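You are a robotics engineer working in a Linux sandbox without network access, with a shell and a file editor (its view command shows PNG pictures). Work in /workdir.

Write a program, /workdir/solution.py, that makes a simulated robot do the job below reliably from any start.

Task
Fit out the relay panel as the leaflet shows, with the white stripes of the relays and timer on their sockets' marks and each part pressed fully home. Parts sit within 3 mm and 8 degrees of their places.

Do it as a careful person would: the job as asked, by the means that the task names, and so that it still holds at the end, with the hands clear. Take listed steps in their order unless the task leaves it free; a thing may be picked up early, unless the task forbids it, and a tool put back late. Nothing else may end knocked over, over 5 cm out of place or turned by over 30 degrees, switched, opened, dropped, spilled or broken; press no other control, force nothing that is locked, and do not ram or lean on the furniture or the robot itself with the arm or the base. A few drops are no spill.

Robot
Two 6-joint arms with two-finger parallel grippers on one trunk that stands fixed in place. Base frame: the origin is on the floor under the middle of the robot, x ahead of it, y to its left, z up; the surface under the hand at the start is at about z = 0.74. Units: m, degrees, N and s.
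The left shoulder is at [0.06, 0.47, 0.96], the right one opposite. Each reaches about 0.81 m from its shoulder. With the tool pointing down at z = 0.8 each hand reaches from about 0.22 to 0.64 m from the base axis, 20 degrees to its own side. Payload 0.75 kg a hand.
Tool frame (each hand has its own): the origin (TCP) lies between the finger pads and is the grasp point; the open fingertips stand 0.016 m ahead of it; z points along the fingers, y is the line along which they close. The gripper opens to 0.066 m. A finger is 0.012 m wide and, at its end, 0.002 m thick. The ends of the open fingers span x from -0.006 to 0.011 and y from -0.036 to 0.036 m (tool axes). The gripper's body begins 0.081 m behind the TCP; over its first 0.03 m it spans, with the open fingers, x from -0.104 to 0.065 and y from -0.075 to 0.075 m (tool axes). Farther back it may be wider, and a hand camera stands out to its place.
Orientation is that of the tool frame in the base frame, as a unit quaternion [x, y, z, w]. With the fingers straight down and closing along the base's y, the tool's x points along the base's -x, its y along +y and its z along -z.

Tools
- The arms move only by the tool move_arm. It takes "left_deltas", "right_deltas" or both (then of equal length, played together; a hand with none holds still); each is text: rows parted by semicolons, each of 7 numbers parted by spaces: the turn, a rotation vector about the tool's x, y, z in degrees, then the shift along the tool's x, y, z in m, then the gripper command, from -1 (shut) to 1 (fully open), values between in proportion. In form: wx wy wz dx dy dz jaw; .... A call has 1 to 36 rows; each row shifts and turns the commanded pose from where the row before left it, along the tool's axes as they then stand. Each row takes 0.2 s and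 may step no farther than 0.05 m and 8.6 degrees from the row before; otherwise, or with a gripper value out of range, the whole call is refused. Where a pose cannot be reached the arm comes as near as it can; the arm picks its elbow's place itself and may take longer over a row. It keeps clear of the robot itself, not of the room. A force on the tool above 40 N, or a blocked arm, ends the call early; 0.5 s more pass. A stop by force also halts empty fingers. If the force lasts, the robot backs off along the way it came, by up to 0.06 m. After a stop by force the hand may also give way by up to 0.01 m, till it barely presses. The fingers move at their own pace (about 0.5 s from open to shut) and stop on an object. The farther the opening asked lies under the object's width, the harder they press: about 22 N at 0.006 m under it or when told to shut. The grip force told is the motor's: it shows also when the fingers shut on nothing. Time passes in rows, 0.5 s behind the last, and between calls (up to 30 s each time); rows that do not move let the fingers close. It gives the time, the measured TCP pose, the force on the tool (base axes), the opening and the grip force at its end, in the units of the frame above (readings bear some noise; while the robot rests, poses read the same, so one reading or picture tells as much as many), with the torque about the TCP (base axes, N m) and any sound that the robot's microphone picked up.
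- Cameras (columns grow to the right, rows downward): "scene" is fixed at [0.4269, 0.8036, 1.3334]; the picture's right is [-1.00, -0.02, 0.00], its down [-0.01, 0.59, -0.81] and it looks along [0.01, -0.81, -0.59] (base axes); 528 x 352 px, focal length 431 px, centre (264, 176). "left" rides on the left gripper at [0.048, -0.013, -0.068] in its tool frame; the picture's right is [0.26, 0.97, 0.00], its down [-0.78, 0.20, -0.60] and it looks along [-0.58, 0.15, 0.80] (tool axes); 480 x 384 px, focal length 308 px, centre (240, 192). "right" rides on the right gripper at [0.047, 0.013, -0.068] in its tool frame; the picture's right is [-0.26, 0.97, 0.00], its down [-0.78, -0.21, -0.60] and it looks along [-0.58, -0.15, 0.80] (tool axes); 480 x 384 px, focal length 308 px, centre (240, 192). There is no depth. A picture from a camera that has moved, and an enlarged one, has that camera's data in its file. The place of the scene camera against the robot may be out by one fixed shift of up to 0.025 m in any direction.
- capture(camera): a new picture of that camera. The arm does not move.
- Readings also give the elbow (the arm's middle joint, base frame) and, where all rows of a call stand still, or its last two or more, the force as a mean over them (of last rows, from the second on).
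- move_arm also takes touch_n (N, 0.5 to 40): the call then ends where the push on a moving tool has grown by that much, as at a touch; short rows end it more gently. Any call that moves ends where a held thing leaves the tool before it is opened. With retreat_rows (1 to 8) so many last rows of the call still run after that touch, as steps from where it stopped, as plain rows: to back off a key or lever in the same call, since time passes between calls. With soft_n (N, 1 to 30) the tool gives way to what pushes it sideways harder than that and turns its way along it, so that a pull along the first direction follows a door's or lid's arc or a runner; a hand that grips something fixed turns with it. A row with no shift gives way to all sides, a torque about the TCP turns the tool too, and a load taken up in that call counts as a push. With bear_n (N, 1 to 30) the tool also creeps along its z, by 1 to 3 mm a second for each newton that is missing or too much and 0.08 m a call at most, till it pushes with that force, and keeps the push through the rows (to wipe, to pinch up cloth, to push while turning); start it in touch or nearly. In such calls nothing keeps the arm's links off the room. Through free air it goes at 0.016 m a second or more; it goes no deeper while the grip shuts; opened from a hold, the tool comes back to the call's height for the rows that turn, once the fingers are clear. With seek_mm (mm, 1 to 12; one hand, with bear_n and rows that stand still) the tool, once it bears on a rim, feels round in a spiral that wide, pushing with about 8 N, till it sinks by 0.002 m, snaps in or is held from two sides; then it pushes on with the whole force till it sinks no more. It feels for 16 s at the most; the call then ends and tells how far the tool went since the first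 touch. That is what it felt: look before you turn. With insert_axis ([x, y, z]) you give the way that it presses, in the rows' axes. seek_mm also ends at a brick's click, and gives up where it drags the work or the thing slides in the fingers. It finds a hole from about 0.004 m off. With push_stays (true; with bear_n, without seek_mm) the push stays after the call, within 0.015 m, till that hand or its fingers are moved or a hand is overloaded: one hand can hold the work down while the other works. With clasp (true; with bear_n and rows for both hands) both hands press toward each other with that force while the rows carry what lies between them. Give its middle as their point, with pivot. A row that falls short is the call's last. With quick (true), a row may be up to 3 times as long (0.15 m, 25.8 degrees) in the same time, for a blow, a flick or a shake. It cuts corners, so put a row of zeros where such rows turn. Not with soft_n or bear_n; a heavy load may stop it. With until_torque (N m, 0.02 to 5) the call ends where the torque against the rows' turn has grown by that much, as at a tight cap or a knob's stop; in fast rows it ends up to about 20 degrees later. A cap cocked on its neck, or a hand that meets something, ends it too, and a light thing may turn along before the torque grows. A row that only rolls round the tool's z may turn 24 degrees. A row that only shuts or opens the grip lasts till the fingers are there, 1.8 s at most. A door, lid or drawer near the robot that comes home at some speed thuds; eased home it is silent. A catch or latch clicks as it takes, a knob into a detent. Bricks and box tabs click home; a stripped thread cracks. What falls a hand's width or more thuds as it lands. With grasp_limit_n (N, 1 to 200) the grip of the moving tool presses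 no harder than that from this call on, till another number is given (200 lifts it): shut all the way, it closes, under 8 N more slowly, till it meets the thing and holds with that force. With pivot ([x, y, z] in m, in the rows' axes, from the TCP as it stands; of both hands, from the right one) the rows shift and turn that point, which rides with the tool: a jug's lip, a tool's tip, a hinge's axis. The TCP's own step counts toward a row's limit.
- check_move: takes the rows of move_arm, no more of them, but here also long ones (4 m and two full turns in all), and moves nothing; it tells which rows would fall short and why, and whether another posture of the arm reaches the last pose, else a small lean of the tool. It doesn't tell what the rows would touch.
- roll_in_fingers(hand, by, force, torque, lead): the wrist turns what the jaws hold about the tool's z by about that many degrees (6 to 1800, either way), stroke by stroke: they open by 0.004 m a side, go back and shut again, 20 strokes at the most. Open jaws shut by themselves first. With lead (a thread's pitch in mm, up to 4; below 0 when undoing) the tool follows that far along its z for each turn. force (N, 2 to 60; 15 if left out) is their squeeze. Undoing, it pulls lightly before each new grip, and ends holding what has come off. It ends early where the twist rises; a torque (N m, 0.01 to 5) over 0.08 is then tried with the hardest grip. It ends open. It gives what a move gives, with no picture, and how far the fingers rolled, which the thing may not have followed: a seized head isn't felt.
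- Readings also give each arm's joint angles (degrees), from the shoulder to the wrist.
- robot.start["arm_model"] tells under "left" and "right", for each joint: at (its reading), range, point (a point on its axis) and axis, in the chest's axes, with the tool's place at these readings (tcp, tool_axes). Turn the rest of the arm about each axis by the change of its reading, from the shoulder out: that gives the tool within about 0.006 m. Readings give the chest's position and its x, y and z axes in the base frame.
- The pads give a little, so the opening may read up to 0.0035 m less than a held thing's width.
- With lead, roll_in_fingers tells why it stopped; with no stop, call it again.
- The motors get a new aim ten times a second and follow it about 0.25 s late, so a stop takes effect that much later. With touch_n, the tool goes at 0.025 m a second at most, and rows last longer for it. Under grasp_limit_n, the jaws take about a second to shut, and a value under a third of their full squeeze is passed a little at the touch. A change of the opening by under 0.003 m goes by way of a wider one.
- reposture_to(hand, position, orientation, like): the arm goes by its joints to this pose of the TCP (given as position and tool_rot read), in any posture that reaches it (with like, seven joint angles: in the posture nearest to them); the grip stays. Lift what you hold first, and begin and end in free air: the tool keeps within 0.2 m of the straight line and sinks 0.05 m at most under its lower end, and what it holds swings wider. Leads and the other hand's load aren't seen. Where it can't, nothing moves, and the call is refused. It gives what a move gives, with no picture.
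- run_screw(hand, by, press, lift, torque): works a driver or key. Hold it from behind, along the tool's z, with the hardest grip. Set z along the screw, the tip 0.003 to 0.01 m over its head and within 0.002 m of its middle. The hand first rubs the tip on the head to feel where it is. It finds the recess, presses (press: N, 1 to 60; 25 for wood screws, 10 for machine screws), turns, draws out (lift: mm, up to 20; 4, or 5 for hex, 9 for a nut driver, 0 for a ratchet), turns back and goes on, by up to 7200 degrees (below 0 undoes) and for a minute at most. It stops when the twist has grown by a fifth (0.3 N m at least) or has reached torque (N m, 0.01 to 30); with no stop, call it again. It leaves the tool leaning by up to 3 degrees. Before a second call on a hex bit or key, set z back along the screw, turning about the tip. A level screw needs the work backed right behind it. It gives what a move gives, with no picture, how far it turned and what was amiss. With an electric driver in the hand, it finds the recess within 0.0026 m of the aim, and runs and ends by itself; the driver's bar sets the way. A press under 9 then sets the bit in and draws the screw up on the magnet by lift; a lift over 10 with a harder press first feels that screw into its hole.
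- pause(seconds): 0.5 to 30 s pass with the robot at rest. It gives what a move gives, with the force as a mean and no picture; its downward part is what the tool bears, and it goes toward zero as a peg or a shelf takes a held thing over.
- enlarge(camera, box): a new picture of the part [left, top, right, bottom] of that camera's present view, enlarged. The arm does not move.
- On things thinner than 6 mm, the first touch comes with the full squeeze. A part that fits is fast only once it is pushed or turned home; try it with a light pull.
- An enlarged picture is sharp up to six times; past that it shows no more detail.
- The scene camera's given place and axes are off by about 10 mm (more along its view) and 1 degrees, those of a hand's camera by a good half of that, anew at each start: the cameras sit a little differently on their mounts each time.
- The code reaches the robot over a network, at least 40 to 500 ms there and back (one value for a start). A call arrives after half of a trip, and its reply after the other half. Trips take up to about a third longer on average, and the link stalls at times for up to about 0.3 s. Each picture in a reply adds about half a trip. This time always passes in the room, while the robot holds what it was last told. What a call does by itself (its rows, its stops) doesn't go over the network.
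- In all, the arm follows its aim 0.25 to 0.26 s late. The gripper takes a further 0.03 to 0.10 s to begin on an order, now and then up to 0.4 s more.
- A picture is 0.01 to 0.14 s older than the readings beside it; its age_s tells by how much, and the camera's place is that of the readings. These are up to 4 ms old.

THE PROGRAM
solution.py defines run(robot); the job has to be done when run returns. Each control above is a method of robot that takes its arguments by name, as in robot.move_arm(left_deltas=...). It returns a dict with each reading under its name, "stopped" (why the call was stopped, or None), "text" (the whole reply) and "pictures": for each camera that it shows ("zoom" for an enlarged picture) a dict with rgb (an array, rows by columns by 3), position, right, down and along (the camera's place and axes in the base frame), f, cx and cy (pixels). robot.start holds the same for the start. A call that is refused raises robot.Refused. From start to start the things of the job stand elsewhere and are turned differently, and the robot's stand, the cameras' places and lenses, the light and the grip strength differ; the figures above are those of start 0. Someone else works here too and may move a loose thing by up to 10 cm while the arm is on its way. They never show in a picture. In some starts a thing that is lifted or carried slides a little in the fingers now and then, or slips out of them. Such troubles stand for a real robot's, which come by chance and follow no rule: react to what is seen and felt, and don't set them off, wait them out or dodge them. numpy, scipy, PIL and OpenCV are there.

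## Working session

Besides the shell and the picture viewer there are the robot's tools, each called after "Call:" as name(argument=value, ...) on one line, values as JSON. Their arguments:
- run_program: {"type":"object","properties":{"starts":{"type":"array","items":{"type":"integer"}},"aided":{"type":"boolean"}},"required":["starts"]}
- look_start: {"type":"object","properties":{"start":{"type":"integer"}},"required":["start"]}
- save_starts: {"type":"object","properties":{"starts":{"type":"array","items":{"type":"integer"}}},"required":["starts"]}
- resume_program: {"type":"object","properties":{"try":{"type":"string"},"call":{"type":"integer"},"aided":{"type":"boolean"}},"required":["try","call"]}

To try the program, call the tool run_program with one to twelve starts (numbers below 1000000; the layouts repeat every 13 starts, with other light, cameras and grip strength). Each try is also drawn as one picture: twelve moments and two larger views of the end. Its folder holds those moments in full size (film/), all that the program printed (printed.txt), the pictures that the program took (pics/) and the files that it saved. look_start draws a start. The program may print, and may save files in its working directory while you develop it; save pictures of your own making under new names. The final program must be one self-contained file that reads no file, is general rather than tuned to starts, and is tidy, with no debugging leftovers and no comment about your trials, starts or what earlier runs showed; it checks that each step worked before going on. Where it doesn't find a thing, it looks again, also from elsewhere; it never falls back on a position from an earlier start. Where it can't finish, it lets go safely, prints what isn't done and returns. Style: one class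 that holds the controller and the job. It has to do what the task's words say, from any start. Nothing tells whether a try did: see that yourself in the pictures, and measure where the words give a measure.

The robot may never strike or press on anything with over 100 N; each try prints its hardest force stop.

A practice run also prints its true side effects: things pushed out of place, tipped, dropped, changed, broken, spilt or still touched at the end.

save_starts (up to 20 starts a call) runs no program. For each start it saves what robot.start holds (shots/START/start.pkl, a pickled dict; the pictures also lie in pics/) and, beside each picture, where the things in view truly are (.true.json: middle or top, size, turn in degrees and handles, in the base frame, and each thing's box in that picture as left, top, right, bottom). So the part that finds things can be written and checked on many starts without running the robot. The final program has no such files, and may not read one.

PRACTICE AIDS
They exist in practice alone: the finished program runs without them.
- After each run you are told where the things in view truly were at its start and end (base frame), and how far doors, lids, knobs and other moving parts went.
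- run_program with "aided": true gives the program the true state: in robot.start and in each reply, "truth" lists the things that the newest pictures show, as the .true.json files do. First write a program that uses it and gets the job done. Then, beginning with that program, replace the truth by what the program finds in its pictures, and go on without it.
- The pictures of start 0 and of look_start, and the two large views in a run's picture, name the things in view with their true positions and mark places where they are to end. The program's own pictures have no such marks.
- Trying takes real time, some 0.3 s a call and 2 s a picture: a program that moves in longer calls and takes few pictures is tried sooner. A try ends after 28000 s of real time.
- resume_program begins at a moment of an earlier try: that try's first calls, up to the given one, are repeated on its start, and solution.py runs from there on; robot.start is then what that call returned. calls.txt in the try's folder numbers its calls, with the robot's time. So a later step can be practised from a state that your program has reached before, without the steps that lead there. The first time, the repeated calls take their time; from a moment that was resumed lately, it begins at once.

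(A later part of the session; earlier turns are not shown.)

```bash
cd /workdir; ls -R runs/003_start3; head -c 3000 runs/003_start3/printed.txt; cat runs/003_start3/calls.txt
```

```text
runs/003_start3:
calls.txt
film
film.png
pics
printed.txt
solution.py

runs/003_start3/film:
00_0s.png
01_0s.png
02_0s.png
03_0s.png
04_0s.png
05_0s.png
06_2s.png
07_2s.png
08_2s.png
09_2s.png
10_2s.png
11_2s.png

runs/003_start3/pics:
000_left.json
000_left.png
000_right.json
000_right.png
000_scene.json
000_scene.png
001_zoom.json
001_zoom.png
002_zoom.json
002_zoom.png
003_zoom.json
003_zoom.png
004_zoom.json
004_zoom.png
005_zoom.json
005_zoom.png
006_zoom.json
006_zoom.png
{'zoom': {'position': array([-0.1035,  0.5967,  1.9138]), 'right': array([-0.7271, -0.6866,  0.    ]), 'down': array([-0.5629,  0.5961, -0.5725]), 'along': array([ 0.393 , -0.4162, -0.8199]), 'f': 1001.2, 'cx': 479.3, 'cy': 343.7, 'age_s': 0.029, 'rgb': (352, 528, 3)}}
{'zoom': {'position': array([-0.1035,  0.5967,  1.9138]), 'right': array([-0.7271, -0.6866,  0.    ]), 'down': array([-0.5629,  0.5961, -0.5725]), 'along': array([ 0.393 , -0.4162, -0.8199]), 'f': 2836.9, 'cx': 1108.8, 'cy': 680.5, 'age_s': 0.041, 'rgb': (352, 528, 3)}}
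{'zoom': {'position': array([-0.1035,  0.5967,  1.9138]), 'right': array([-0.7271, -0.6866,  0.    ]), 'down': array([-0.5629,  0.5961, -0.5725]), 'along': array([ 0.393 , -0.4162, -0.8199]), 'f': 2836.9, 'cx': 727.5, 'cy': 944.5, 'age_s': 0.043, 'rgb': (352, 528, 3)}}
{'zoom': {'position': array([-0.1035,  0.5967,  1.9138]), 'right': array([-0.7271, -0.6866,  0.    ]), 'down': array([-0.5629,  0.5961, -0.5725]), 'along': array([ 0.393 , -0.4162, -0.8199]), 'f': 2836.9, 'cx': 962.1, 'cy': 387.2, 'age_s': 0.031, 'rgb': (352, 528, 3)}}
{'zoom': {'position': array([-0.1035,  0.5967,  1.9138]), 'right': array([-0.7271, -0.6866,  0.    ]), 'down': array([-0.5629,  0.5961, -0.5725]), 'along': array([ 0.393 , -0.4162, -0.8199]), 'f': 2836.9, 'cx': 610.1, 'cy': 680.5, 'age_s': 0.043, 'rgb': (352, 528, 3)}}
{'zoom': {'position': array([-0.1035,  0.5967,  1.9138]), 'right': array([-0.7271, -0.6866,  0.    ]), 'down': array([-0.5629,  0.5961, -0.5725]), 'along': array([ 0.393 , -0.4162, -0.8199]), 'f': 2836.9, 'cx': 874.1, 'cy': 768.5, 'age_s': 0.052, 'rgb': (352, 528, 3)}}
5.87 times; it has an f, cx and cy of its own
dict_keys(['stopped', 'text', '5.87 times; it has an f, cx and cy of its own', 'truth', 'pictures'])
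[{'name': 'blue topped relay', 'centre': [0.296, 0.331, 0.756], 'size': [0.033, 0.033, 0.065], 'yaw': 136.0, 'tilt': 90, 'foot_top_z': [0.74, 0.773]}, {'name': 'orange relay', 'centre': [0.679, 0.34, 0.772], 'size': [0.033, 0.033, 0.065], 'yaw': 41.0, 'tilt': 0, 'foot_top_z': [0.74, 0.805]}, {'name': 'blue topped relay', 'centre': [0.397, 0.281, 0.756], 'size': [0.033, 0.033, 0.065], 'yaw': 57.0, 'tilt': 90, 'foot_top_z': [0.74, 0.773]}, {'name': 'grey timer', 'centre': [0.475, 0.213, 0.768], 'size': [0.033, 0.033, 0.069], 'yaw': 90.0, 'tilt': 69, 'foot_top_z': [0.74, 0.796]}, {'name': 'green fuse', 'centre': [0.354, 0.038, 0.747], 'size': [0.014, 0.051, 0.014], 'yaw': 82.0, 'tilt': 0, 'foot_top_z': [0.74, 0.754]}, {'name': 'green fuse', 'centre': [0.387, 0.117, 0.747], 'size': [0.014, 0.051, 0.014], 'yaw': 51.0, 'tilt': 0, 'foot_top_z': [0.74, 0.754]}, {'name': 'red fuse', 'centre': [0.377, -0.042, 0.747], 'size': [0.014, 0.051, 0.014], 'yaw': 172.0, 'tilt': 0, 'foot_top_z': [0.74, 0.754]}, {'name': 'clear fuse cover', 'centre': [0.543, -0.098, 0.758], 'size': [0.028, 0.064, 0.036], 'yaw': -87.0, 'tilt': 0, 'foot_top_z': [0.74, 0.775]}, {'name': 'clear fuse cover', 'centre': [0.296, -0.13, 0.758], 'size': [0.0281 0.1 s enlarge
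2 0.6 s enlarge
3 1.0 s enlarge
4 1.4 s enlarge
5 1.8 s enlarge
6 2.2 s enlarge
```

```bash
cd /workdir; cat > dev/mont.py <<'E'
import sys
from PIL import Image
def mont(files,out,cols=3,scale=1.0):
    ims=[Image.open(f).convert('RGB') if isinstance(f,str) else Image.fromarray(f) for f in files]
    w=int(max(i.width for i in ims)*scale);h=int(max(i.height for i in ims)*scale)
    rows=(len(ims)+cols-1)//cols
    m=Image.new('RGB',(w*min(cols,len(ims)),h*rows))
    for k,i in enumerate(ims):
        if scale!=1: i=i.resize((int(i.width*scale),int(i.height*scale)),Image.LANCZOS)
        m.paste(i,((k%cols)*w,(k//cols)*h))
    m.save(out)
if __name__=='__main__':
    mont(sys.argv[4:],sys.argv[1],int(sys.argv[2]),float(sys.argv[3]))
E
python3 dev/mont.py view/a.png 3 1 runs/003_start3/pics/00[1-6]_zoom.png
```

```text
(no output)
```

View /workdir/view/a.png

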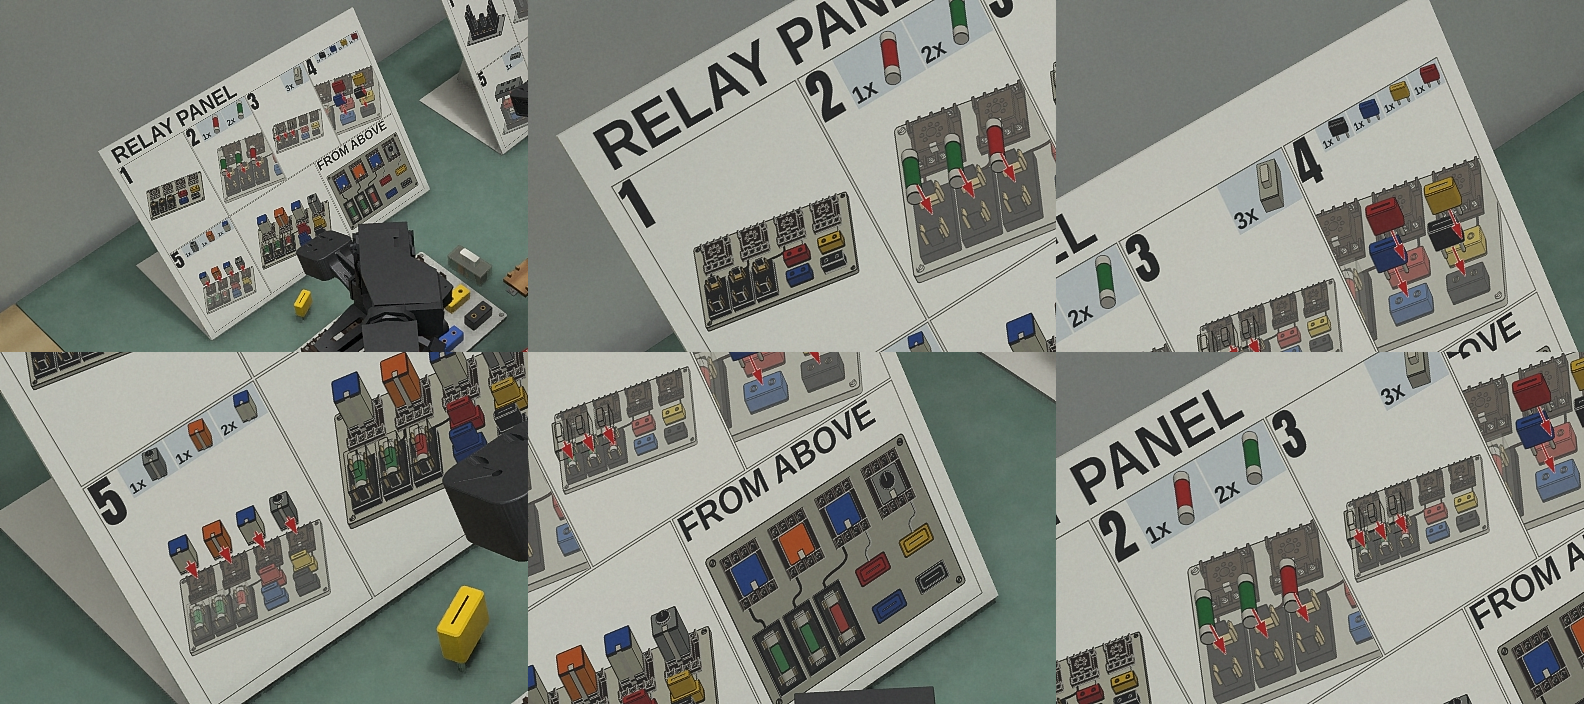

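```bash
cd /workdir; python3 -c "
import cv2,numpy,scipy,PIL;print(cv2.__version__,numpy.__version__,scipy.__version__,PIL.__version__)
import pkgutil;print(sorted(m.name for m in pkgutil.iter_modules() if 'site-packages' in str(m.module_finder)))"; which gcc cc g++ clang; lscpu | grep -E 'Model name|Flags' | cut -c1-900
cat > solution.py <<'E'
import numpy as np, time
from scipy.spatial.transform import Rotation as Rot
def rows(rs): return '; '.join(' '.join('%.5f'%v for v in r) for r in rs)
def run(robot):
    def mv(rs,**k):
        t=time.time()
        r=robot.move_arm(left_deltas=rows(rs),**k)
        print('%.2f'%(time.time()-t),r['time'],r['left_position'],r['left_tool_rot'],r['left_wrist_force'],r['left_opening'],list(r['pictures']),r['stopped'])
        return r
    print(robot.start['left_position'])
    r=mv([[0,0,0,0,0,0,1]])
    print(r['text'])
    r=mv([[0,0,0,0,0,0,1]])
    r=mv([[0,0,0,0,0,0,1]])
    r=mv([[0,0,0,-0.03,-0.04,0.01,1]]*3)
    r=mv([[0,0,0,0,0,0,1]])
    r=mv([[0,0,0,0,0,0,1]])
    t=time.time()
    r=robot.capture(camera='left')
    print(time.time()-t,r['text'],r.keys())
    r=mv([[0,0,0,0,-0.01,0.03,1]]*3)
    r=robot.capture(camera='left')
    for i in range(6):
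        r=mv([[0,0,0,0.001,0,0,1]])
    for i in range(6):
        r=mv([[0,0,0,-0.001,0,0,1]])
    for i in range(6):
        r=mv([[0,0,0,0,0.001,0,1]])
    for i in range(6):
        r=mv([[0,0,0,0,-0.001,0,1]])
    for i in range(6):
        r=mv([[0,0,0,0,0,-0.001,1]])
    r=mv([[0,0,0,0,0,0,0]])
    r=robot.capture(camera='left')
    r=mv([[0,0,0,0,0,0,-1]])
    r=robot.capture(camera='left')
    r=mv([[0,0,0,0,0,0,1]])
    r=robot.enlarge(camera='left',box=[120,0,360,192])
    print(r['text'])
    r=robot.capture(camera='scene')
    r=robot.check_move(left_deltas='0 0 0 -0.4 0 0.1 1')
    print(r)
E
```

```text
4.12.0 2.3.5 1.16.1 12.3.0
['OpenGL', 'PIL', 'absl', 'etils', 'fsspec', 'glfw', 'importlib_resources', 'mujoco', 'numpy', 'scipy', 'typing_extensions', 'zipp']which: no gcc in (/usr/local/sbin:/usr/local/bin:/usr/sbin:/usr/bin:/sbin:/bin)
which: no cc in (/usr/local/sbin:/usr/local/bin:/usr/sbin:/usr/bin:/sbin:/bin)
which: no g++ in (/usr/local/sbin:/usr/local/bin:/usr/sbin:/usr/bin:/sbin:/bin)
which: no clang in (/usr/local/sbin:/usr/local/bin:/usr/sbin:/usr/bin:/sbin:/bin)
bash: lscpu: command not found
```

Call:
run_program(starts=[3])

```text
start 3: the program crashed; ended at 3 s after 4 calls; force stops 0; side effects: none; picture: runs/004_start3/film.png
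truly, at the start (base frame, m): blue topped relay middle [0.296, 0.331, 0.756], turned 136.0 degrees; orange relay middle [0.679, 0.34, 0.772], turned 41.0 degrees; blue topped relay middle [0.397, 0.281, 0.756], turned 57.0 degrees; grey timer middle [0.475, 0.213, 0.768], turned 90.0 degrees; green fuse middle [0.354, 0.038, 0.747], turned 82.0 degrees; green fuse middle [0.387, 0.117, 0.747], turned 51.0 degrees; red fuse middle [0.377, -0.042, 0.747], turned 172.0 degrees; clear fuse cover middle [0.543, -0.098, 0.758], turned -87.0 degrees; clear fuse cover middle [0.296, -0.13, 0.758], turned 164.0 degrees; clear fuse cover middle [0.407, -0.3, 0.758], turned 10.0 degrees; red link plug middle [0.541, 0.206, 0.759], turned 118.0 degrees; yellow link plug middle [0.66, 0.125, 0.759], turned -67.0 degrees; blue link plug middle [0.692, 0.398, 0.759], turned 175.0 degrees; black link plug middle [0.3, 0.162, 0.759], turned 163.0 degrees; new blue coil middle [0.485, -0.36, 0.753], turned -82.0 degrees
truly, at the end (base frame, m): blue topped relay middle [0.296, 0.331, 0.756], turned 136.0 degrees; orange relay middle [0.679, 0.34, 0.772], turned 41.0 degrees; blue topped relay middle [0.397, 0.281, 0.756], turned 57.0 degrees; grey timer middle [0.475, 0.213, 0.768], turned 90.0 degrees; green fuse middle [0.354, 0.038, 0.747], turned 82.0 degrees; green fuse middle [0.387, 0.117, 0.747], turned 51.0 degrees; red fuse middle [0.377, -0.042, 0.747], turned 172.0 degrees; clear fuse cover middle [0.543, -0.098, 0.758], turned -87.0 degrees; clear fuse cover middle [0.296, -0.13, 0.758], turned 164.0 degrees; clear fuse cover middle [0.407, -0.3, 0.758], turned 10.0 degrees; red link plug middle [0.541, 0.206, 0.759], turned 118.0 degrees; yellow link plug middle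 [0.66, 0.125, 0.759], turned -67.0 degrees; blue link plug middle [0.692, 0.398, 0.759], turned 175.0 degrees; black link plug middle [0.3, 0.162, 0.759], turned 163.0 degrees; new blue coil middle [0.485, -0.36, 0.753], turned -82.0 degrees
[0.3497, 0.2282, 1.0216]
0.42 0.9 [0.3498, 0.2281, 1.0216] [0.002, 1.0, 0.005, -0.006] [0.3, -0.4, 1.0] 0.066 [] None
time: 0.9
left_position: [0.3498, 0.2281, 1.0216]
left_tool_rot: [0.002, 1.0, 0.005, -0.006]
left_wrist_force: [0.3, -0.4, 1.0]
left_mean force: [0.23, -0.12, 0.2]
left_ft_torque: [0.04, -0.01, -0.01]
left_opening: 0.066
left_grasp_force: 0.1
left_joint angles: [39.9, 4.5, 0.0, 91.9, 0.0, 84.6, 39.6]
left_elbow: [0.1231, 0.417, 1.2541]
right_position: [0.3422, -0.0873, 1.0339]
right_tool_rot: [-0.003, 1.0, -0.007, -0.004]
right_wrist_force: [-1.9, -2.5, -0.1]
right_mean force: [-1.45, -2.15, -1.25]
right_ft_torque: [0.14, -0.07, 0.01]
right_opening: 0.066
right_grasp_force: 0.1
right_joint angles: [53.6, 24.8, 0.0, 60.2, 0.0, 95.9, 53.3]
right_elbow: [0.1669, -0.3248, 1.2071]
left joints allow a turn about the tool's z of: [210.0, -130.0]
chest position: [0.0002, 0.0001, 0.96]
chest axes: [[1.0, 0.0, 0.0], [0.0, 1.0, 0.0], [0.0, 0.0, 1.0]]
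0.37 1.9 [0.3498, 0.2281, 1.0216] [0.002, 1.0, 0.005, -0.006] [0.4, -0.2, 0.4] 0.066 [] None
0.39 2.8 [0.3497, 0.2282, 1.0215] [0.002, 1.0, 0.005, -0.006] [1.5, -0.4, 0.5] 0.066 [] None
Traceback (most recent call last):
  File "solution.py", line 15, in run
    r=mv([[0,0,0,-0.03,-0.04,0.01,1]]*3)
  File "solution.py", line 7, in mv
    r=robot.move_arm(left_deltas=rows(rs),**k)
Refused: row 1 steps farther than a row can; nothing moved
```

```bash
cd /workdir; d=$(ls -d runs/* | tail -1); cat $d/printed.txt; ls $d/pics
```

```text
[0.3497, 0.2282, 1.0216]
0.42 0.9 [0.3498, 0.2281, 1.0216] [0.002, 1.0, 0.005, -0.006] [0.3, -0.4, 1.0] 0.066 [] None
time: 0.9
left_position: [0.3498, 0.2281, 1.0216]
left_tool_rot: [0.002, 1.0, 0.005, -0.006]
left_wrist_force: [0.3, -0.4, 1.0]
left_mean force: [0.23, -0.12, 0.2]
left_ft_torque: [0.04, -0.01, -0.01]
left_opening: 0.066
left_grasp_force: 0.1
left_joint angles: [39.9, 4.5, 0.0, 91.9, 0.0, 84.6, 39.6]
left_elbow: [0.1231, 0.417, 1.2541]
right_position: [0.3422, -0.0873, 1.0339]
right_tool_rot: [-0.003, 1.0, -0.007, -0.004]
right_wrist_force: [-1.9, -2.5, -0.1]
right_mean force: [-1.45, -2.15, -1.25]
right_ft_torque: [0.14, -0.07, 0.01]
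right_opening: 0.066
right_grasp_force: 0.1
right_joint angles: [53.6, 24.8, 0.0, 60.2, 0.0, 95.9, 53.3]
right_elbow: [0.1669, -0.3248, 1.2071]
left joints allow a turn about the tool's z of: [210.0, -130.0]
chest position: [0.0002, 0.0001, 0.96]
chest axes: [[1.0, 0.0, 0.0], [0.0, 1.0, 0.0], [0.0, 0.0, 1.0]]
0.37 1.9 [0.3498, 0.2281, 1.0216] [0.002, 1.0, 0.005, -0.006] [0.4, -0.2, 0.4] 0.066 [] None
0.39 2.8 [0.3497, 0.2282, 1.0215] [0.002, 1.0, 0.005, -0.006] [1.5, -0.4, 0.5] 0.066 [] None
Traceback (most recent call last):
  File "solution.py", line 15, in run
    r=mv([[0,0,0,-0.03,-0.04,0.01,1]]*3)
  File "solution.py", line 7, in mv
    r=robot.move_arm(left_deltas=rows(rs),**k)
Refused: row 1 steps farther than a row can; nothing moved
000_left.json
000_left.png
000_right.json
000_right.png
000_scene.json
000_scene.png
```

```bash
cd /workdir; sed -i 's/-0.03,-0.04,0.01,1\]\]\*3/-0.02,-0.04,0.01,1]]*3/' solution.py
```

```text
(no output)
```

Call:
run_program(starts=[3])

```text
start 3: the program ran to its end; ended at 45 s after 47 calls; force stops 0; side effects: none; picture: runs/005_start3/film.png
truly, at the start (base frame, m): blue topped relay middle [0.296, 0.331, 0.756], turned 136.0 degrees; orange relay middle [0.679, 0.34, 0.772], turned 41.0 degrees; blue topped relay middle [0.397, 0.281, 0.756], turned 57.0 degrees; grey timer middle [0.475, 0.213, 0.768], turned 90.0 degrees; green fuse middle [0.354, 0.038, 0.747], turned 82.0 degrees; green fuse middle [0.387, 0.117, 0.747], turned 51.0 degrees; red fuse middle [0.377, -0.042, 0.747], turned 172.0 degrees; clear fuse cover middle [0.543, -0.098, 0.758], turned -87.0 degrees; clear fuse cover middle [0.296, -0.13, 0.758], turned 164.0 degrees; clear fuse cover middle [0.407, -0.3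, 0.758], turned 10.0 degrees; red link plug middle [0.541, 0.206, 0.759], turned 118.0 degrees; yellow link plug middle [0.66, 0.125, 0.759], turned -67.0 degrees; blue link plug middle [0.692, 0.398, 0.759], turned 175.0 degrees; black link plug middle [0.3, 0.162, 0.759], turned 163.0 degrees; new blue coil middle [0.485, -0.36, 0.753], turned -82.0 degrees
truly, at the end (base frame, m): blue topped relay middle [0.296, 0.331, 0.756], turned 136.0 degrees; orange relay middle [0.679, 0.34, 0.772], turned 41.0 degrees; blue topped relay middle [0.397, 0.281, 0.756], turned 57.0 degrees; grey timer middle [0.475, 0.213, 0.768], turned 90.0 degrees; green fuse middle [0.354, 0.038, 0.747], turned 82.0 degrees; green fuse middle [0.387, 0.117, 0.747], turned 51.0 degrees; red fuse middle [0.377, -0.042, 0.747], turned 172.0 degrees; clear fuse cover middle [0.543, -0.098, 0.758], turned -87.0 degrees; clear fuse cover middle [0.296, -0.13, 0.758], turned 164.0 degrees; clear fuse cover middle [0.407, -0.3, 0.758], turned 10.0 degrees; red link plug middle [0.541, 0.206, 0.759], turned 118.0 degrees; yellow link plug middle [0.66, 0.125, 0.759], turned -67.0 degrees; blue link plug middle [0.692, 0.398, 0.759], turned 175.0 degrees; leaflet middle [0.805, 0.033, 0.873], turned -93.0 degrees; new blue coil middle [0.485, -0.36, 0.753], turned -82.0 degrees
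, -0.007] [-5.6, 4.7, -0.3] 0.066 [] None
0.45 20.6 [0.407, 0.079, 0.9002] [0.002, 1.0, 0.006, -0.006] [-4.9, 5.5, -0.3] 0.066 [] None
0.43 21.6 [0.4075, 0.0793, 0.9001] [0.002, 1.0, 0.006, -0.006] [-1.3, 1.5, 0.7] 0.066 [] None
0.82 22.7 [0.408, 0.0796, 0.9001] [0.002, 1.0, 0.006, -0.006] [1.4, -1.0, 1.1] 0.066 [] None
0.61 23.6 [0.4085, 0.0799, 0.8999] [0.002, 1.0, 0.006, -0.006] [2.0, -1.7, 0.4] 0.066 [] None
0.64 24.6 [0.4081, 0.0814, 0.8981] [0.001, 1.0, 0.007, -0.007] [2.8, -2.9, 1.4] 0.066 [] None
0.43 25.6 [0.4076, 0.0829, 0.8952] [0.001, 1.0, 0.01, -0.009] [3.2, -4.6, -0.7] 0.066 [] None
0.48 26.6 [0.4077, 0.084, 0.8943] [0.001, 1.0, 0.01, -0.01] [3.3, -4.3, 1.0] 0.066 [] None
0.81 27.7 [0.4077, 0.0841, 0.8943] [0.001, 1.0, 0.01, -0.01] [0.2, 0.3, -1.0] 0.066 [] None
0.66 28.7 [0.4077, 0.084, 0.8945] [0.001, 1.0, 0.009, -0.01] [-0.5, 0.3, -0.9] 0.066 [] None
0.66 29.6 [0.4079, 0.0839, 0.8948] [0.001, 1.0, 0.009, -0.01] [-2.8, 4.2, -2.0] 0.066 [] None
0.68 30.6 [0.408, 0.0835, 0.8957] [0.001, 1.0, 0.009, -0.01] [-3.2, 4.2, -1.0] 0.066 [] None
0.69 31.6 [0.4091, 0.0819, 0.8983] [0.001, 1.0, 0.007, -0.007] [-5.4, 4.7, -0.9] 0.066 [] None
0.67 32.6 [0.4091, 0.0817, 0.8984] [0.001, 1.0, 0.007, -0.007] [-4.0, 5.4, -0.5] 0.066 [] None
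0.86 33.6 [0.4095, 0.0807, 0.9008] [0.001, 1.0, 0.006, -0.006] [-5.2, 5.1, -0.3] 0.066 [] None
0.65 34.6 [0.4089, 0.0804, 0.901] [0.001, 1.0, 0.006, -0.006] [-2.9, 3.3, -0.5] 0.066 [] None
0.58 35.5 [0.409, 0.0802, 0.9022] [0.001, 1.0, 0.007, -0.007] [-5.4, 5.7, -1.3] 0.066 [] None
0.62 36.6 [0.4088, 0.0803, 0.9031] [0.001, 1.0, 0.007, -0.007] [-5.3, 6.2, -1.7] 0.066 [] None
0.61 37.6 [0.4086, 0.0804, 0.9032] [0.001, 1.0, 0.008, -0.008] [-3.7, 4.8, -1.7] 0.066 [] None
0.48 38.6 [0.4085, 0.0806, 0.9034] [0.001, 1.0, 0.009, -0.009] [-3.9, 4.6, -1.0] 0.066 [] None
0.69 39.8 [0.4085, 0.0805, 0.9035] [0.001, 1.0, 0.008, -0.008] [-1.4, 2.3, -0.5] 0.0329 [] None
0.78 41.5 [0.4086, 0.0803, 0.9036] [0.001, 1.0, 0.008, -0.008] [-1.2, 1.3, -0.4] 0.0 [] None
0.81 43.3 [0.4086, 0.0802, 0.9036] [0.002, 1.0, 0.008, -0.008] [-0.8, 2.2, 0.3] 0.066 [] None
2.00 times; it has an f, cx and cy of its own
{'stopped': None, 'text': 'left hand would fall short: row 1 (row 1: the arm is stretched; short by 0.317 m and 0.0 degrees; no clear posture reaches the last pose from here)', 'left hand would fall short': 'row 1 (row 1: the arm is stretched; short by 0.317 m and 0.0 degrees; no clear posture reaches the last pose from here)', 'pictures': {}}
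```

```bash
cd /workdir; d=$(ls -d runs/* | tail -1); tail -n +25 $d/printed.txt | cut -c1-600; ls $d/pics; python3 dev/mont.py view/a.png 3 1.1 $(ls $d/pics/*.png | tail -6)
```

```text
0.56 1.8 [0.3498, 0.2281, 1.0216] [0.002, 1.0, 0.005, -0.006] [0.4, -0.2, 0.4] 0.066 [] None
0.60 2.8 [0.3497, 0.2282, 1.0215] [0.002, 1.0, 0.005, -0.006] [1.5, -0.4, 0.5] 0.066 [] None
0.67 4.2 [0.4079, 0.1106, 0.989] [0.003, 1.0, 0.007, -0.007] [-4.8, 4.5, -1.8] 0.066 [] None
0.58 5.2 [0.4085, 0.1095, 0.9894] [0.003, 1.0, 0.006, -0.006] [-4.4, 5.7, -1.7] 0.066 [] None
0.64 6.2 [0.4086, 0.1094, 0.9895] [0.003, 1.0, 0.006, -0.006] [-3.8, 4.7, -1.9] 0.066 [] None
0.9108867645263672 taken dict_keys(['stopped', 'text', 'taken', 'pictures'])
0.80 8.0 [0.41, 0.0788, 0.9052] [0.002, 1.0, 0.003, -0.003] [1.2, -1.3, 1.2] 0.066 [] None
0.73 9.4 [0.4099, 0.0786, 0.9033] [0.001, 1.0, 0.003, -0.003] [1.0, 0.0, 2.4] 0.066 [] None
0.68 10.4 [0.4085, 0.0795, 0.9002] [0.001, 1.0, 0.005, -0.005] [2.9, -2.1, 1.1] 0.066 [] None
0.90 11.4 [0.4073, 0.0796, 0.8993] [0.002, 1.0, 0.006, -0.006] [3.0, -3.0, 1.2] 0.066 [] None
0.44 12.4 [0.4054, 0.0795, 0.8979] [0.002, 1.0, 0.008, -0.007] [3.7, -3.0, 1.5] 0.066 [] None
0.43 13.4 [0.4053, 0.0795, 0.8978] [0.002, 1.0, 0.008, -0.007] [3.2, -3.2, 1.3] 0.066 [] None
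0.47 14.4 [0.4042, 0.0799, 0.8957] [0.002, 1.0, 0.01, -0.009] [3.3, -3.7, 1.0] 0.066 [] None
0.57 15.4 [0.4041, 0.08, 0.8957] [0.002, 1.0, 0.01, -0.009] [2.8, -3.2, 0.3] 0.066 [] None
0.51 16.6 [0.4041, 0.08, 0.8957] [0.002, 1.0, 0.01, -0.009] [-0.9, 1.3, -0.9] 0.066 [] None
0.66 17.5 [0.4043, 0.0797, 0.8965] [0.002, 1.0, 0.009, -0.009] [-4.1, 4.8, -1.2] 0.066 [] None
0.52 18.6 [0.4047, 0.0794, 0.8978] [0.002, 1.0, 0.009, -0.008] [-4.1, 4.1, -1.0] 0.066 [] None
0.40 19.5 [0.4056, 0.0794, 0.8984] [0.002, 1.0, 0.008, -0.007] [-5.6, 4.7, -0.3] 0.066 [] None
0.45 20.6 [0.407, 0.079, 0.9002] [0.002, 1.0, 0.006, -0.006] [-4.9, 5.5, -0.3] 0.066 [] None
0.43 21.6 [0.4075, 0.0793, 0.9001] [0.002, 1.0, 0.006, -0.006] [-1.3, 1.5, 0.7] 0.066 [] None
0.82 22.7 [0.408, 0.0796, 0.9001] [0.002, 1.0, 0.006, -0.006] [1.4, -1.0, 1.1] 0.066 [] None
0.61 23.6 [0.4085, 0.0799, 0.8999] [0.002, 1.0, 0.006, -0.006] [2.0, -1.7, 0.4] 0.066 [] None
0.64 24.6 [0.4081, 0.0814, 0.8981] [0.001, 1.0, 0.007, -0.007] [2.8, -2.9, 1.4] 0.066 [] None
0.43 25.6 [0.4076, 0.0829, 0.8952] [0.001, 1.0, 0.01, -0.009] [3.2, -4.6, -0.7] 0.066 [] None
0.48 26.6 [0.4077, 0.084, 0.8943] [0.001, 1.0, 0.01, -0.01] [3.3, -4.3, 1.0] 0.066 [] None
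0.81 27.7 [0.4077, 0.0841, 0.8943] [0.001, 1.0, 0.01, -0.01] [0.2, 0.3, -1.0] 0.066 [] None
0.66 28.7 [0.4077, 0.084, 0.8945] [0.001, 1.0, 0.009, -0.01] [-0.5, 0.3, -0.9] 0.066 [] None
0.66 29.6 [0.4079, 0.0839, 0.8948] [0.001, 1.0, 0.009, -0.01] [-2.8, 4.2, -2.0] 0.066 [] None
0.68 30.6 [0.408, 0.0835, 0.8957] [0.001, 1.0, 0.009, -0.01] [-3.2, 4.2, -1.0] 0.066 [] None
0.69 31.6 [0.4091, 0.0819, 0.8983] [0.001, 1.0, 0.007, -0.007] [-5.4, 4.7, -0.9] 0.066 [] None
0.67 32.6 [0.4091, 0.0817, 0.8984] [0.001, 1.0, 0.007, -0.007] [-4.0, 5.4, -0.5] 0.066 [] None
0.86 33.6 [0.4095, 0.0807, 0.9008] [0.001, 1.0, 0.006, -0.006] [-5.2, 5.1, -0.3] 0.066 [] None
0.65 34.6 [0.4089, 0.0804, 0.901] [0.001, 1.0, 0.006, -0.006] [-2.9, 3.3, -0.5] 0.066 [] None
0.58 35.5 [0.409, 0.0802, 0.9022] [0.001, 1.0, 0.007, -0.007] [-5.4, 5.7, -1.3] 0.066 [] None
0.62 36.6 [0.4088, 0.0803, 0.9031] [0.001, 1.0, 0.007, -0.007] [-5.3, 6.2, -1.7] 0.066 [] None
0.61 37.6 [0.4086, 0.0804, 0.9032] [0.001, 1.0, 0.008, -0.008] [-3.7, 4.8, -1.7] 0.066 [] None
0.48 38.6 [0.4085, 0.0806, 0.9034] [0.001, 1.0, 0.009, -0.009] [-3.9, 4.6, -1.0] 0.066 [] None
0.69 39.8 [0.4085, 0.0805, 0.9035] [0.001, 1.0, 0.008, -0.008] [-1.4, 2.3, -0.5] 0.0329 [] None
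0.78 41.5 [0.4086, 0.0803, 0.9036] [0.001, 1.0, 0.008, -0.008] [-1.2, 1.3, -0.4] 0.0 [] None
0.81 43.3 [0.4086, 0.0802, 0.9036] [0.002, 1.0, 0.008, -0.008] [-0.8, 2.2, 0.3] 0.066 [] None
2.00 times; it has an f, cx and cy of its own
{'stopped': None, 'text': 'left hand would fall short: row 1 (row 1: the arm is stretched; short by 0.317 m and 0.0 degrees; no clear posture reaches the last pose from here)', 'left hand would fall short': 'row 1 (row 1: the arm is stretched; short by 0.317 m and 0.0 degrees; no clear posture reaches the last pose from here)', 'pictures': {}}
000_left.json
000_left.png
000_right.json
000_right.png
000_scene.json
000_scene.png
008_left.json
008_left.png
010_left.json
010_left.png
048_left.json
048_left.png
050_left.json
050_left.png
052_zoom.json
052_zoom.png
054_scene.json
054_scene.png
```

View /workdir/view/a.png

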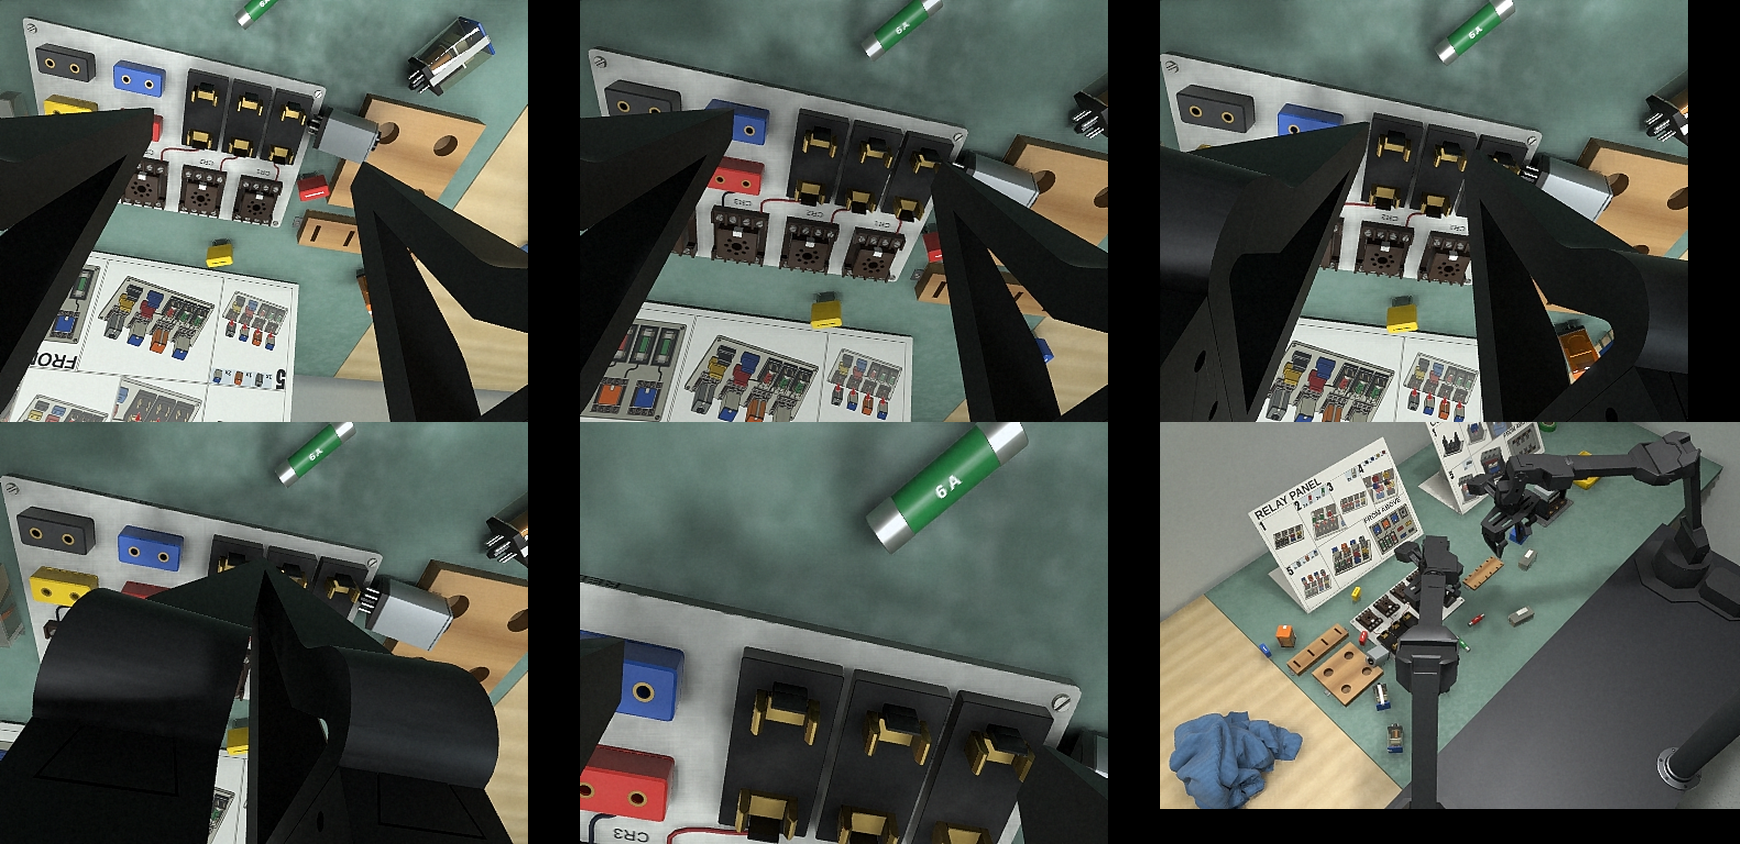

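```bash
cd /workdir; cat > dev/kin.py <<'E'
import numpy as np, pickle, time
from scipy.spatial.transform import Rotation as Rot
J6=[0,1,3,4,5,6]
def pose(R=np.eye(3),p=(0,0,0)):
    T=np.eye(4);T[:3,:3]=R;T[:3,3]=p;return T
def inv(T):
    return pose(T[:3,:3].T,-T[:3,:3].T@T[:3,3])
def rv(v): return Rot.from_rotvec(v).as_matrix()
def logR(R): return Rot.from_matrix(R).as_rotvec()
def Rz(d): return rv([0,0,np.radians(d)])
def Ry(d): return rv([0,np.radians(d),0])
def Rx(d): return rv([np.radians(d),0,0])
DOWN=np.diag([-1.,1,-1])
def campose(p):
    R=np.array([p['right'],p['down'],p['along']]).T
    u,_,vt=np.linalg.svd(R)
    return pose(u@vt,p['position'])
class Arm:
    def __init__(s,start,hand):
        m=start['arm_model'][hand]; c=np.array([0,0,0.96])
        s.at=np.radians(m['at'])[J6]; s.rng=np.radians(m['range'])[J6]
        s.pt=np.array(m['point'])[J6]+c; s.ax=np.array(m['axis'])[J6]; s.ax/=np.linalg.norm(s.ax,axis=1)[:,None]
        u,_,vt=np.linalg.svd(np.array(m['tool_axes']).T)
        s.T0=pose(u@vt,np.array(m['tcp'])+c)
    def fk(s,q,jac=False):
        T=np.eye(4);A=[];P=[]
        for a,p,d in zip(s.ax,s.pt,q-s.at):
            A.append(T[:3,:3]@a);P.append(T[:3,:3]@p+T[:3,3])
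            R=rv(a*d);T=T@pose(R,p-R@p)
        T=T@s.T0
        if not jac: return T
        A=np.array(A);P=np.array(P)
        return T,np.vstack([np.cross(A,T[:3,3]-P).T,A.T]),P
    def ik(s,T,q):
        q=np.array(q,float)
        for i in range(60):
            F,J,_=s.fk(q,True)
            e=np.r_[T[:3,3]-F[:3,3],logR(T[:3,:3]@F[:3,:3].T)]
            if np.abs(e).max()<1e-7: break
            d=np.linalg.solve(J.T@J+1e-6*np.eye(6),J.T@e)
            q=q+d*min(1,0.3/np.abs(d).max())
        ok=np.abs(e).max()<1e-4 and (q>s.rng[:,0]).all() and (q<s.rng[:,1]).all()
        return q,ok
def rows(rs): return '; '.join(' '.join('%.6f'%v for v in r) for r in rs)
class Bot:
    def __init__(s,robot):
        s.r=robot; s.last=robot.start; s.log=[]; s.pics=[]
        s.arm={h:Arm(robot.start,h) for h in('left','right')}
        s.cmd={h:s.tcp(h) for h in s.arm}; s.jaw={h:1.0 for h in s.arm}
    def tcp(s,h): return pose(Rot.from_quat(s.last[h+'_tool_rot']).as_matrix(),s.last[h+'_position'])
    def q(s,h): return np.radians(s.last[h+'_joint angles'])[J6]
    def send(s,h,Ts,jaw=None,**k):
        if jaw is not None: s.jaw[h]=jaw
        for i in range(0,len(Ts),36):
            rs=[]
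            for T in Ts[i:i+36]:
                D=inv(s.cmd[h])@T; s.cmd[h]=T
                rs.append([*np.degrees(logR(D[:3,:3])),*D[:3,3],s.jaw[h]])
            s.last=s.r.move_arm(**{h+'_deltas':rows(rs)},**k)
            s.log.append(dict(h=h,cmd=s.cmd[h],r={a:b for a,b in s.last.items() if a!='pictures'}))
            if s.last['stopped']: print('STOP',s.last['stopped']); break
        return s.last
    def line(s,h,T,step=0.04,still=2,**k):
        A=s.cmd[h]; w=logR(T[:3,:3]@A[:3,:3].T); d=T[:3,3]-A[:3,3]
        n=int(max(np.linalg.norm(d)/step,np.degrees(np.linalg.norm(w))/8))+1
        return s.send(h,[pose(rv(w*t)@A[:3,:3],A[:3,3]+d*t) for t in np.arange(1,n+1)/n]+[T]*still,**k)
    def joint(s,h,q1,still=2,**k):
        a=s.arm[h]; q0,_=a.ik(s.cmd[h],s.q(h)); n=1
        while True:
            Ts=[a.fk(q0+(q1-q0)*t) for t in np.arange(n+1)/n]
            Ds=[inv(A)@B for A,B in zip(Ts,Ts[1:])]
            m=max(max(np.linalg.norm(D[:3,3])/0.045,np.degrees(np.linalg.norm(logR(D[:3,:3])))/8.3) for D in Ds)
            if m<=1: break
            n=max(n+1,int(n*m))
        return s.send(h,Ts[1:]+[Ts[-1]]*still,**k)
    def snap(s,cam,box=None,tag=None):
        r=s.r.capture(camera=cam) if box is None else s.r.enlarge(camera=cam,box=[int(b) for b in box])
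        p=dict(r['pictures'][cam if box is None else 'zoom']); p['cam']=cam; p['tag']=tag; p['truth']=r.get('truth')
        p['read']={a:b for a,b in s.last.items() if a not in('pictures','text','truth','arm_model')}
        s.pics.append(p); return p
    def save(s,name='data.pkl'):
        pickle.dump(dict(start=s.r.start,log=s.log,pics=s.pics),open(name,'wb'))
E
python3 - <<'E'
import sys; sys.path.insert(0,'/workdir/dev')
from kin import *
np.set_printoptions(precision=4,suppress=True,linewidth=150)
for s in (0,1,2,5):
  d=pickle.load(open(f'/workdir/shots/{s}/start.pkl','rb'))
  for h in('left','right'):
    a=Arm(d,h); T,J,P=a.fk(np.zeros(6),True)
    if s==0: print(T,'\n',P,'\n',J[3:].T)
    else: print(P[0],T[:3,3])
    Tm=pose(Rot.from_quat(d[h+'_tool_rot']).as_matrix(),d[h+'_position'])
    C=inv(a.T0)@campose(d['pictures'][h])
    print(h,np.degrees(logR((inv(Tm)@a.T0)[:3,:3])),C[:3,3],np.degrees(logR(C[:3,:3])))
E
```

```text
[[ 1.      0.001  -0.001   0.1195]
 [-0.001   1.      0.      0.47  ]
 [ 0.001  -0.      1.      1.7599]
 [ 0.      0.      0.      1.    ]] 
 [[0.06   0.47   0.9119]
 [0.06   0.47   0.96  ]
 [0.1196 0.47   1.2601]
 [0.1196 0.47   1.4601]
 [0.1196 0.47   1.56  ]
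 [0.1195 0.47   1.6648]] 
 [[ 0.      0.     -1.    ]
 [ 0.      1.      0.    ]
 [ 0.      1.     -0.    ]
 [ 0.0001  0.     -1.    ]
 [ 0.0001  1.     -0.    ]
 [ 0.0002  0.     -1.    ]]
left [-0.0576 -0.0401  0.031 ] [ 0.0476 -0.0128 -0.0673] [-31.1965 -24.0591  72.4431]
[[ 1.     -0.0009 -0.0008  0.1196]
 [ 0.0009  1.      0.     -0.47  ]
 [ 0.0008 -0.      1.      1.7597]
 [ 0.      0.      0.      1.    ]] 
 [[ 0.06   -0.47    0.912 ]
 [ 0.06   -0.47    0.96  ]
 [ 0.1195 -0.47    1.26  ]
 [ 0.1195 -0.47    1.46  ]
 [ 0.1196 -0.47    1.56  ]
 [ 0.1196 -0.4701  1.6647]] 
 [[ 0.      0.      1.    ]
 [ 0.      1.      0.    ]
 [ 0.      1.     -0.    ]
 [-0.     -0.      1.    ]
 [-0.0001  1.     -0.    ]
 [ 0.0001  0.0001  1.    ]]
right [0.0111 0.0462 0.0456] [ 0.0467  0.0129 -0.0672] [-25.7369 -33.4262 100.802 ]
[0.06   0.47   0.9119] [0.1193 0.4701 1.7598]
left [ 0.0289  0.0261 -0.0455] [ 0.048  -0.0126 -0.0673] [-31.1706 -23.8759  72.4027]
[ 0.06  -0.47   0.912] [ 0.1194 -0.47    1.7598]
right [-0.0228  0.0628 -0.0377] [ 0.0481  0.0115 -0.0669] [-25.6594 -33.2351 100.7811]
[0.06  0.47  0.912] [0.1195 0.47   1.7597]
left [-0.0288 -0.0115  0.0198] [ 0.0475 -0.0126 -0.0675] [-31.1694 -23.9411  72.3014]
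[ 0.06  -0.47   0.912] [ 0.1197 -0.4701  1.7598]
right [-0.0547  0.0006  0.0799] [ 0.0474  0.0134 -0.0673] [-25.7265 -33.3404 100.6691]
[0.06   0.47   0.9119] [0.1196 0.47   1.7598]
left [-0.0171 -0.0342 -0.026 ] [ 0.0477 -0.0125 -0.0672] [-31.0412 -24.0092  72.3897]
[ 0.06  -0.47   0.912] [ 0.1195 -0.47    1.7596]
right [0.0453 0.0344 0.0295] [ 0.0487  0.012  -0.0669] [-25.5784 -33.4336 100.7444]
```

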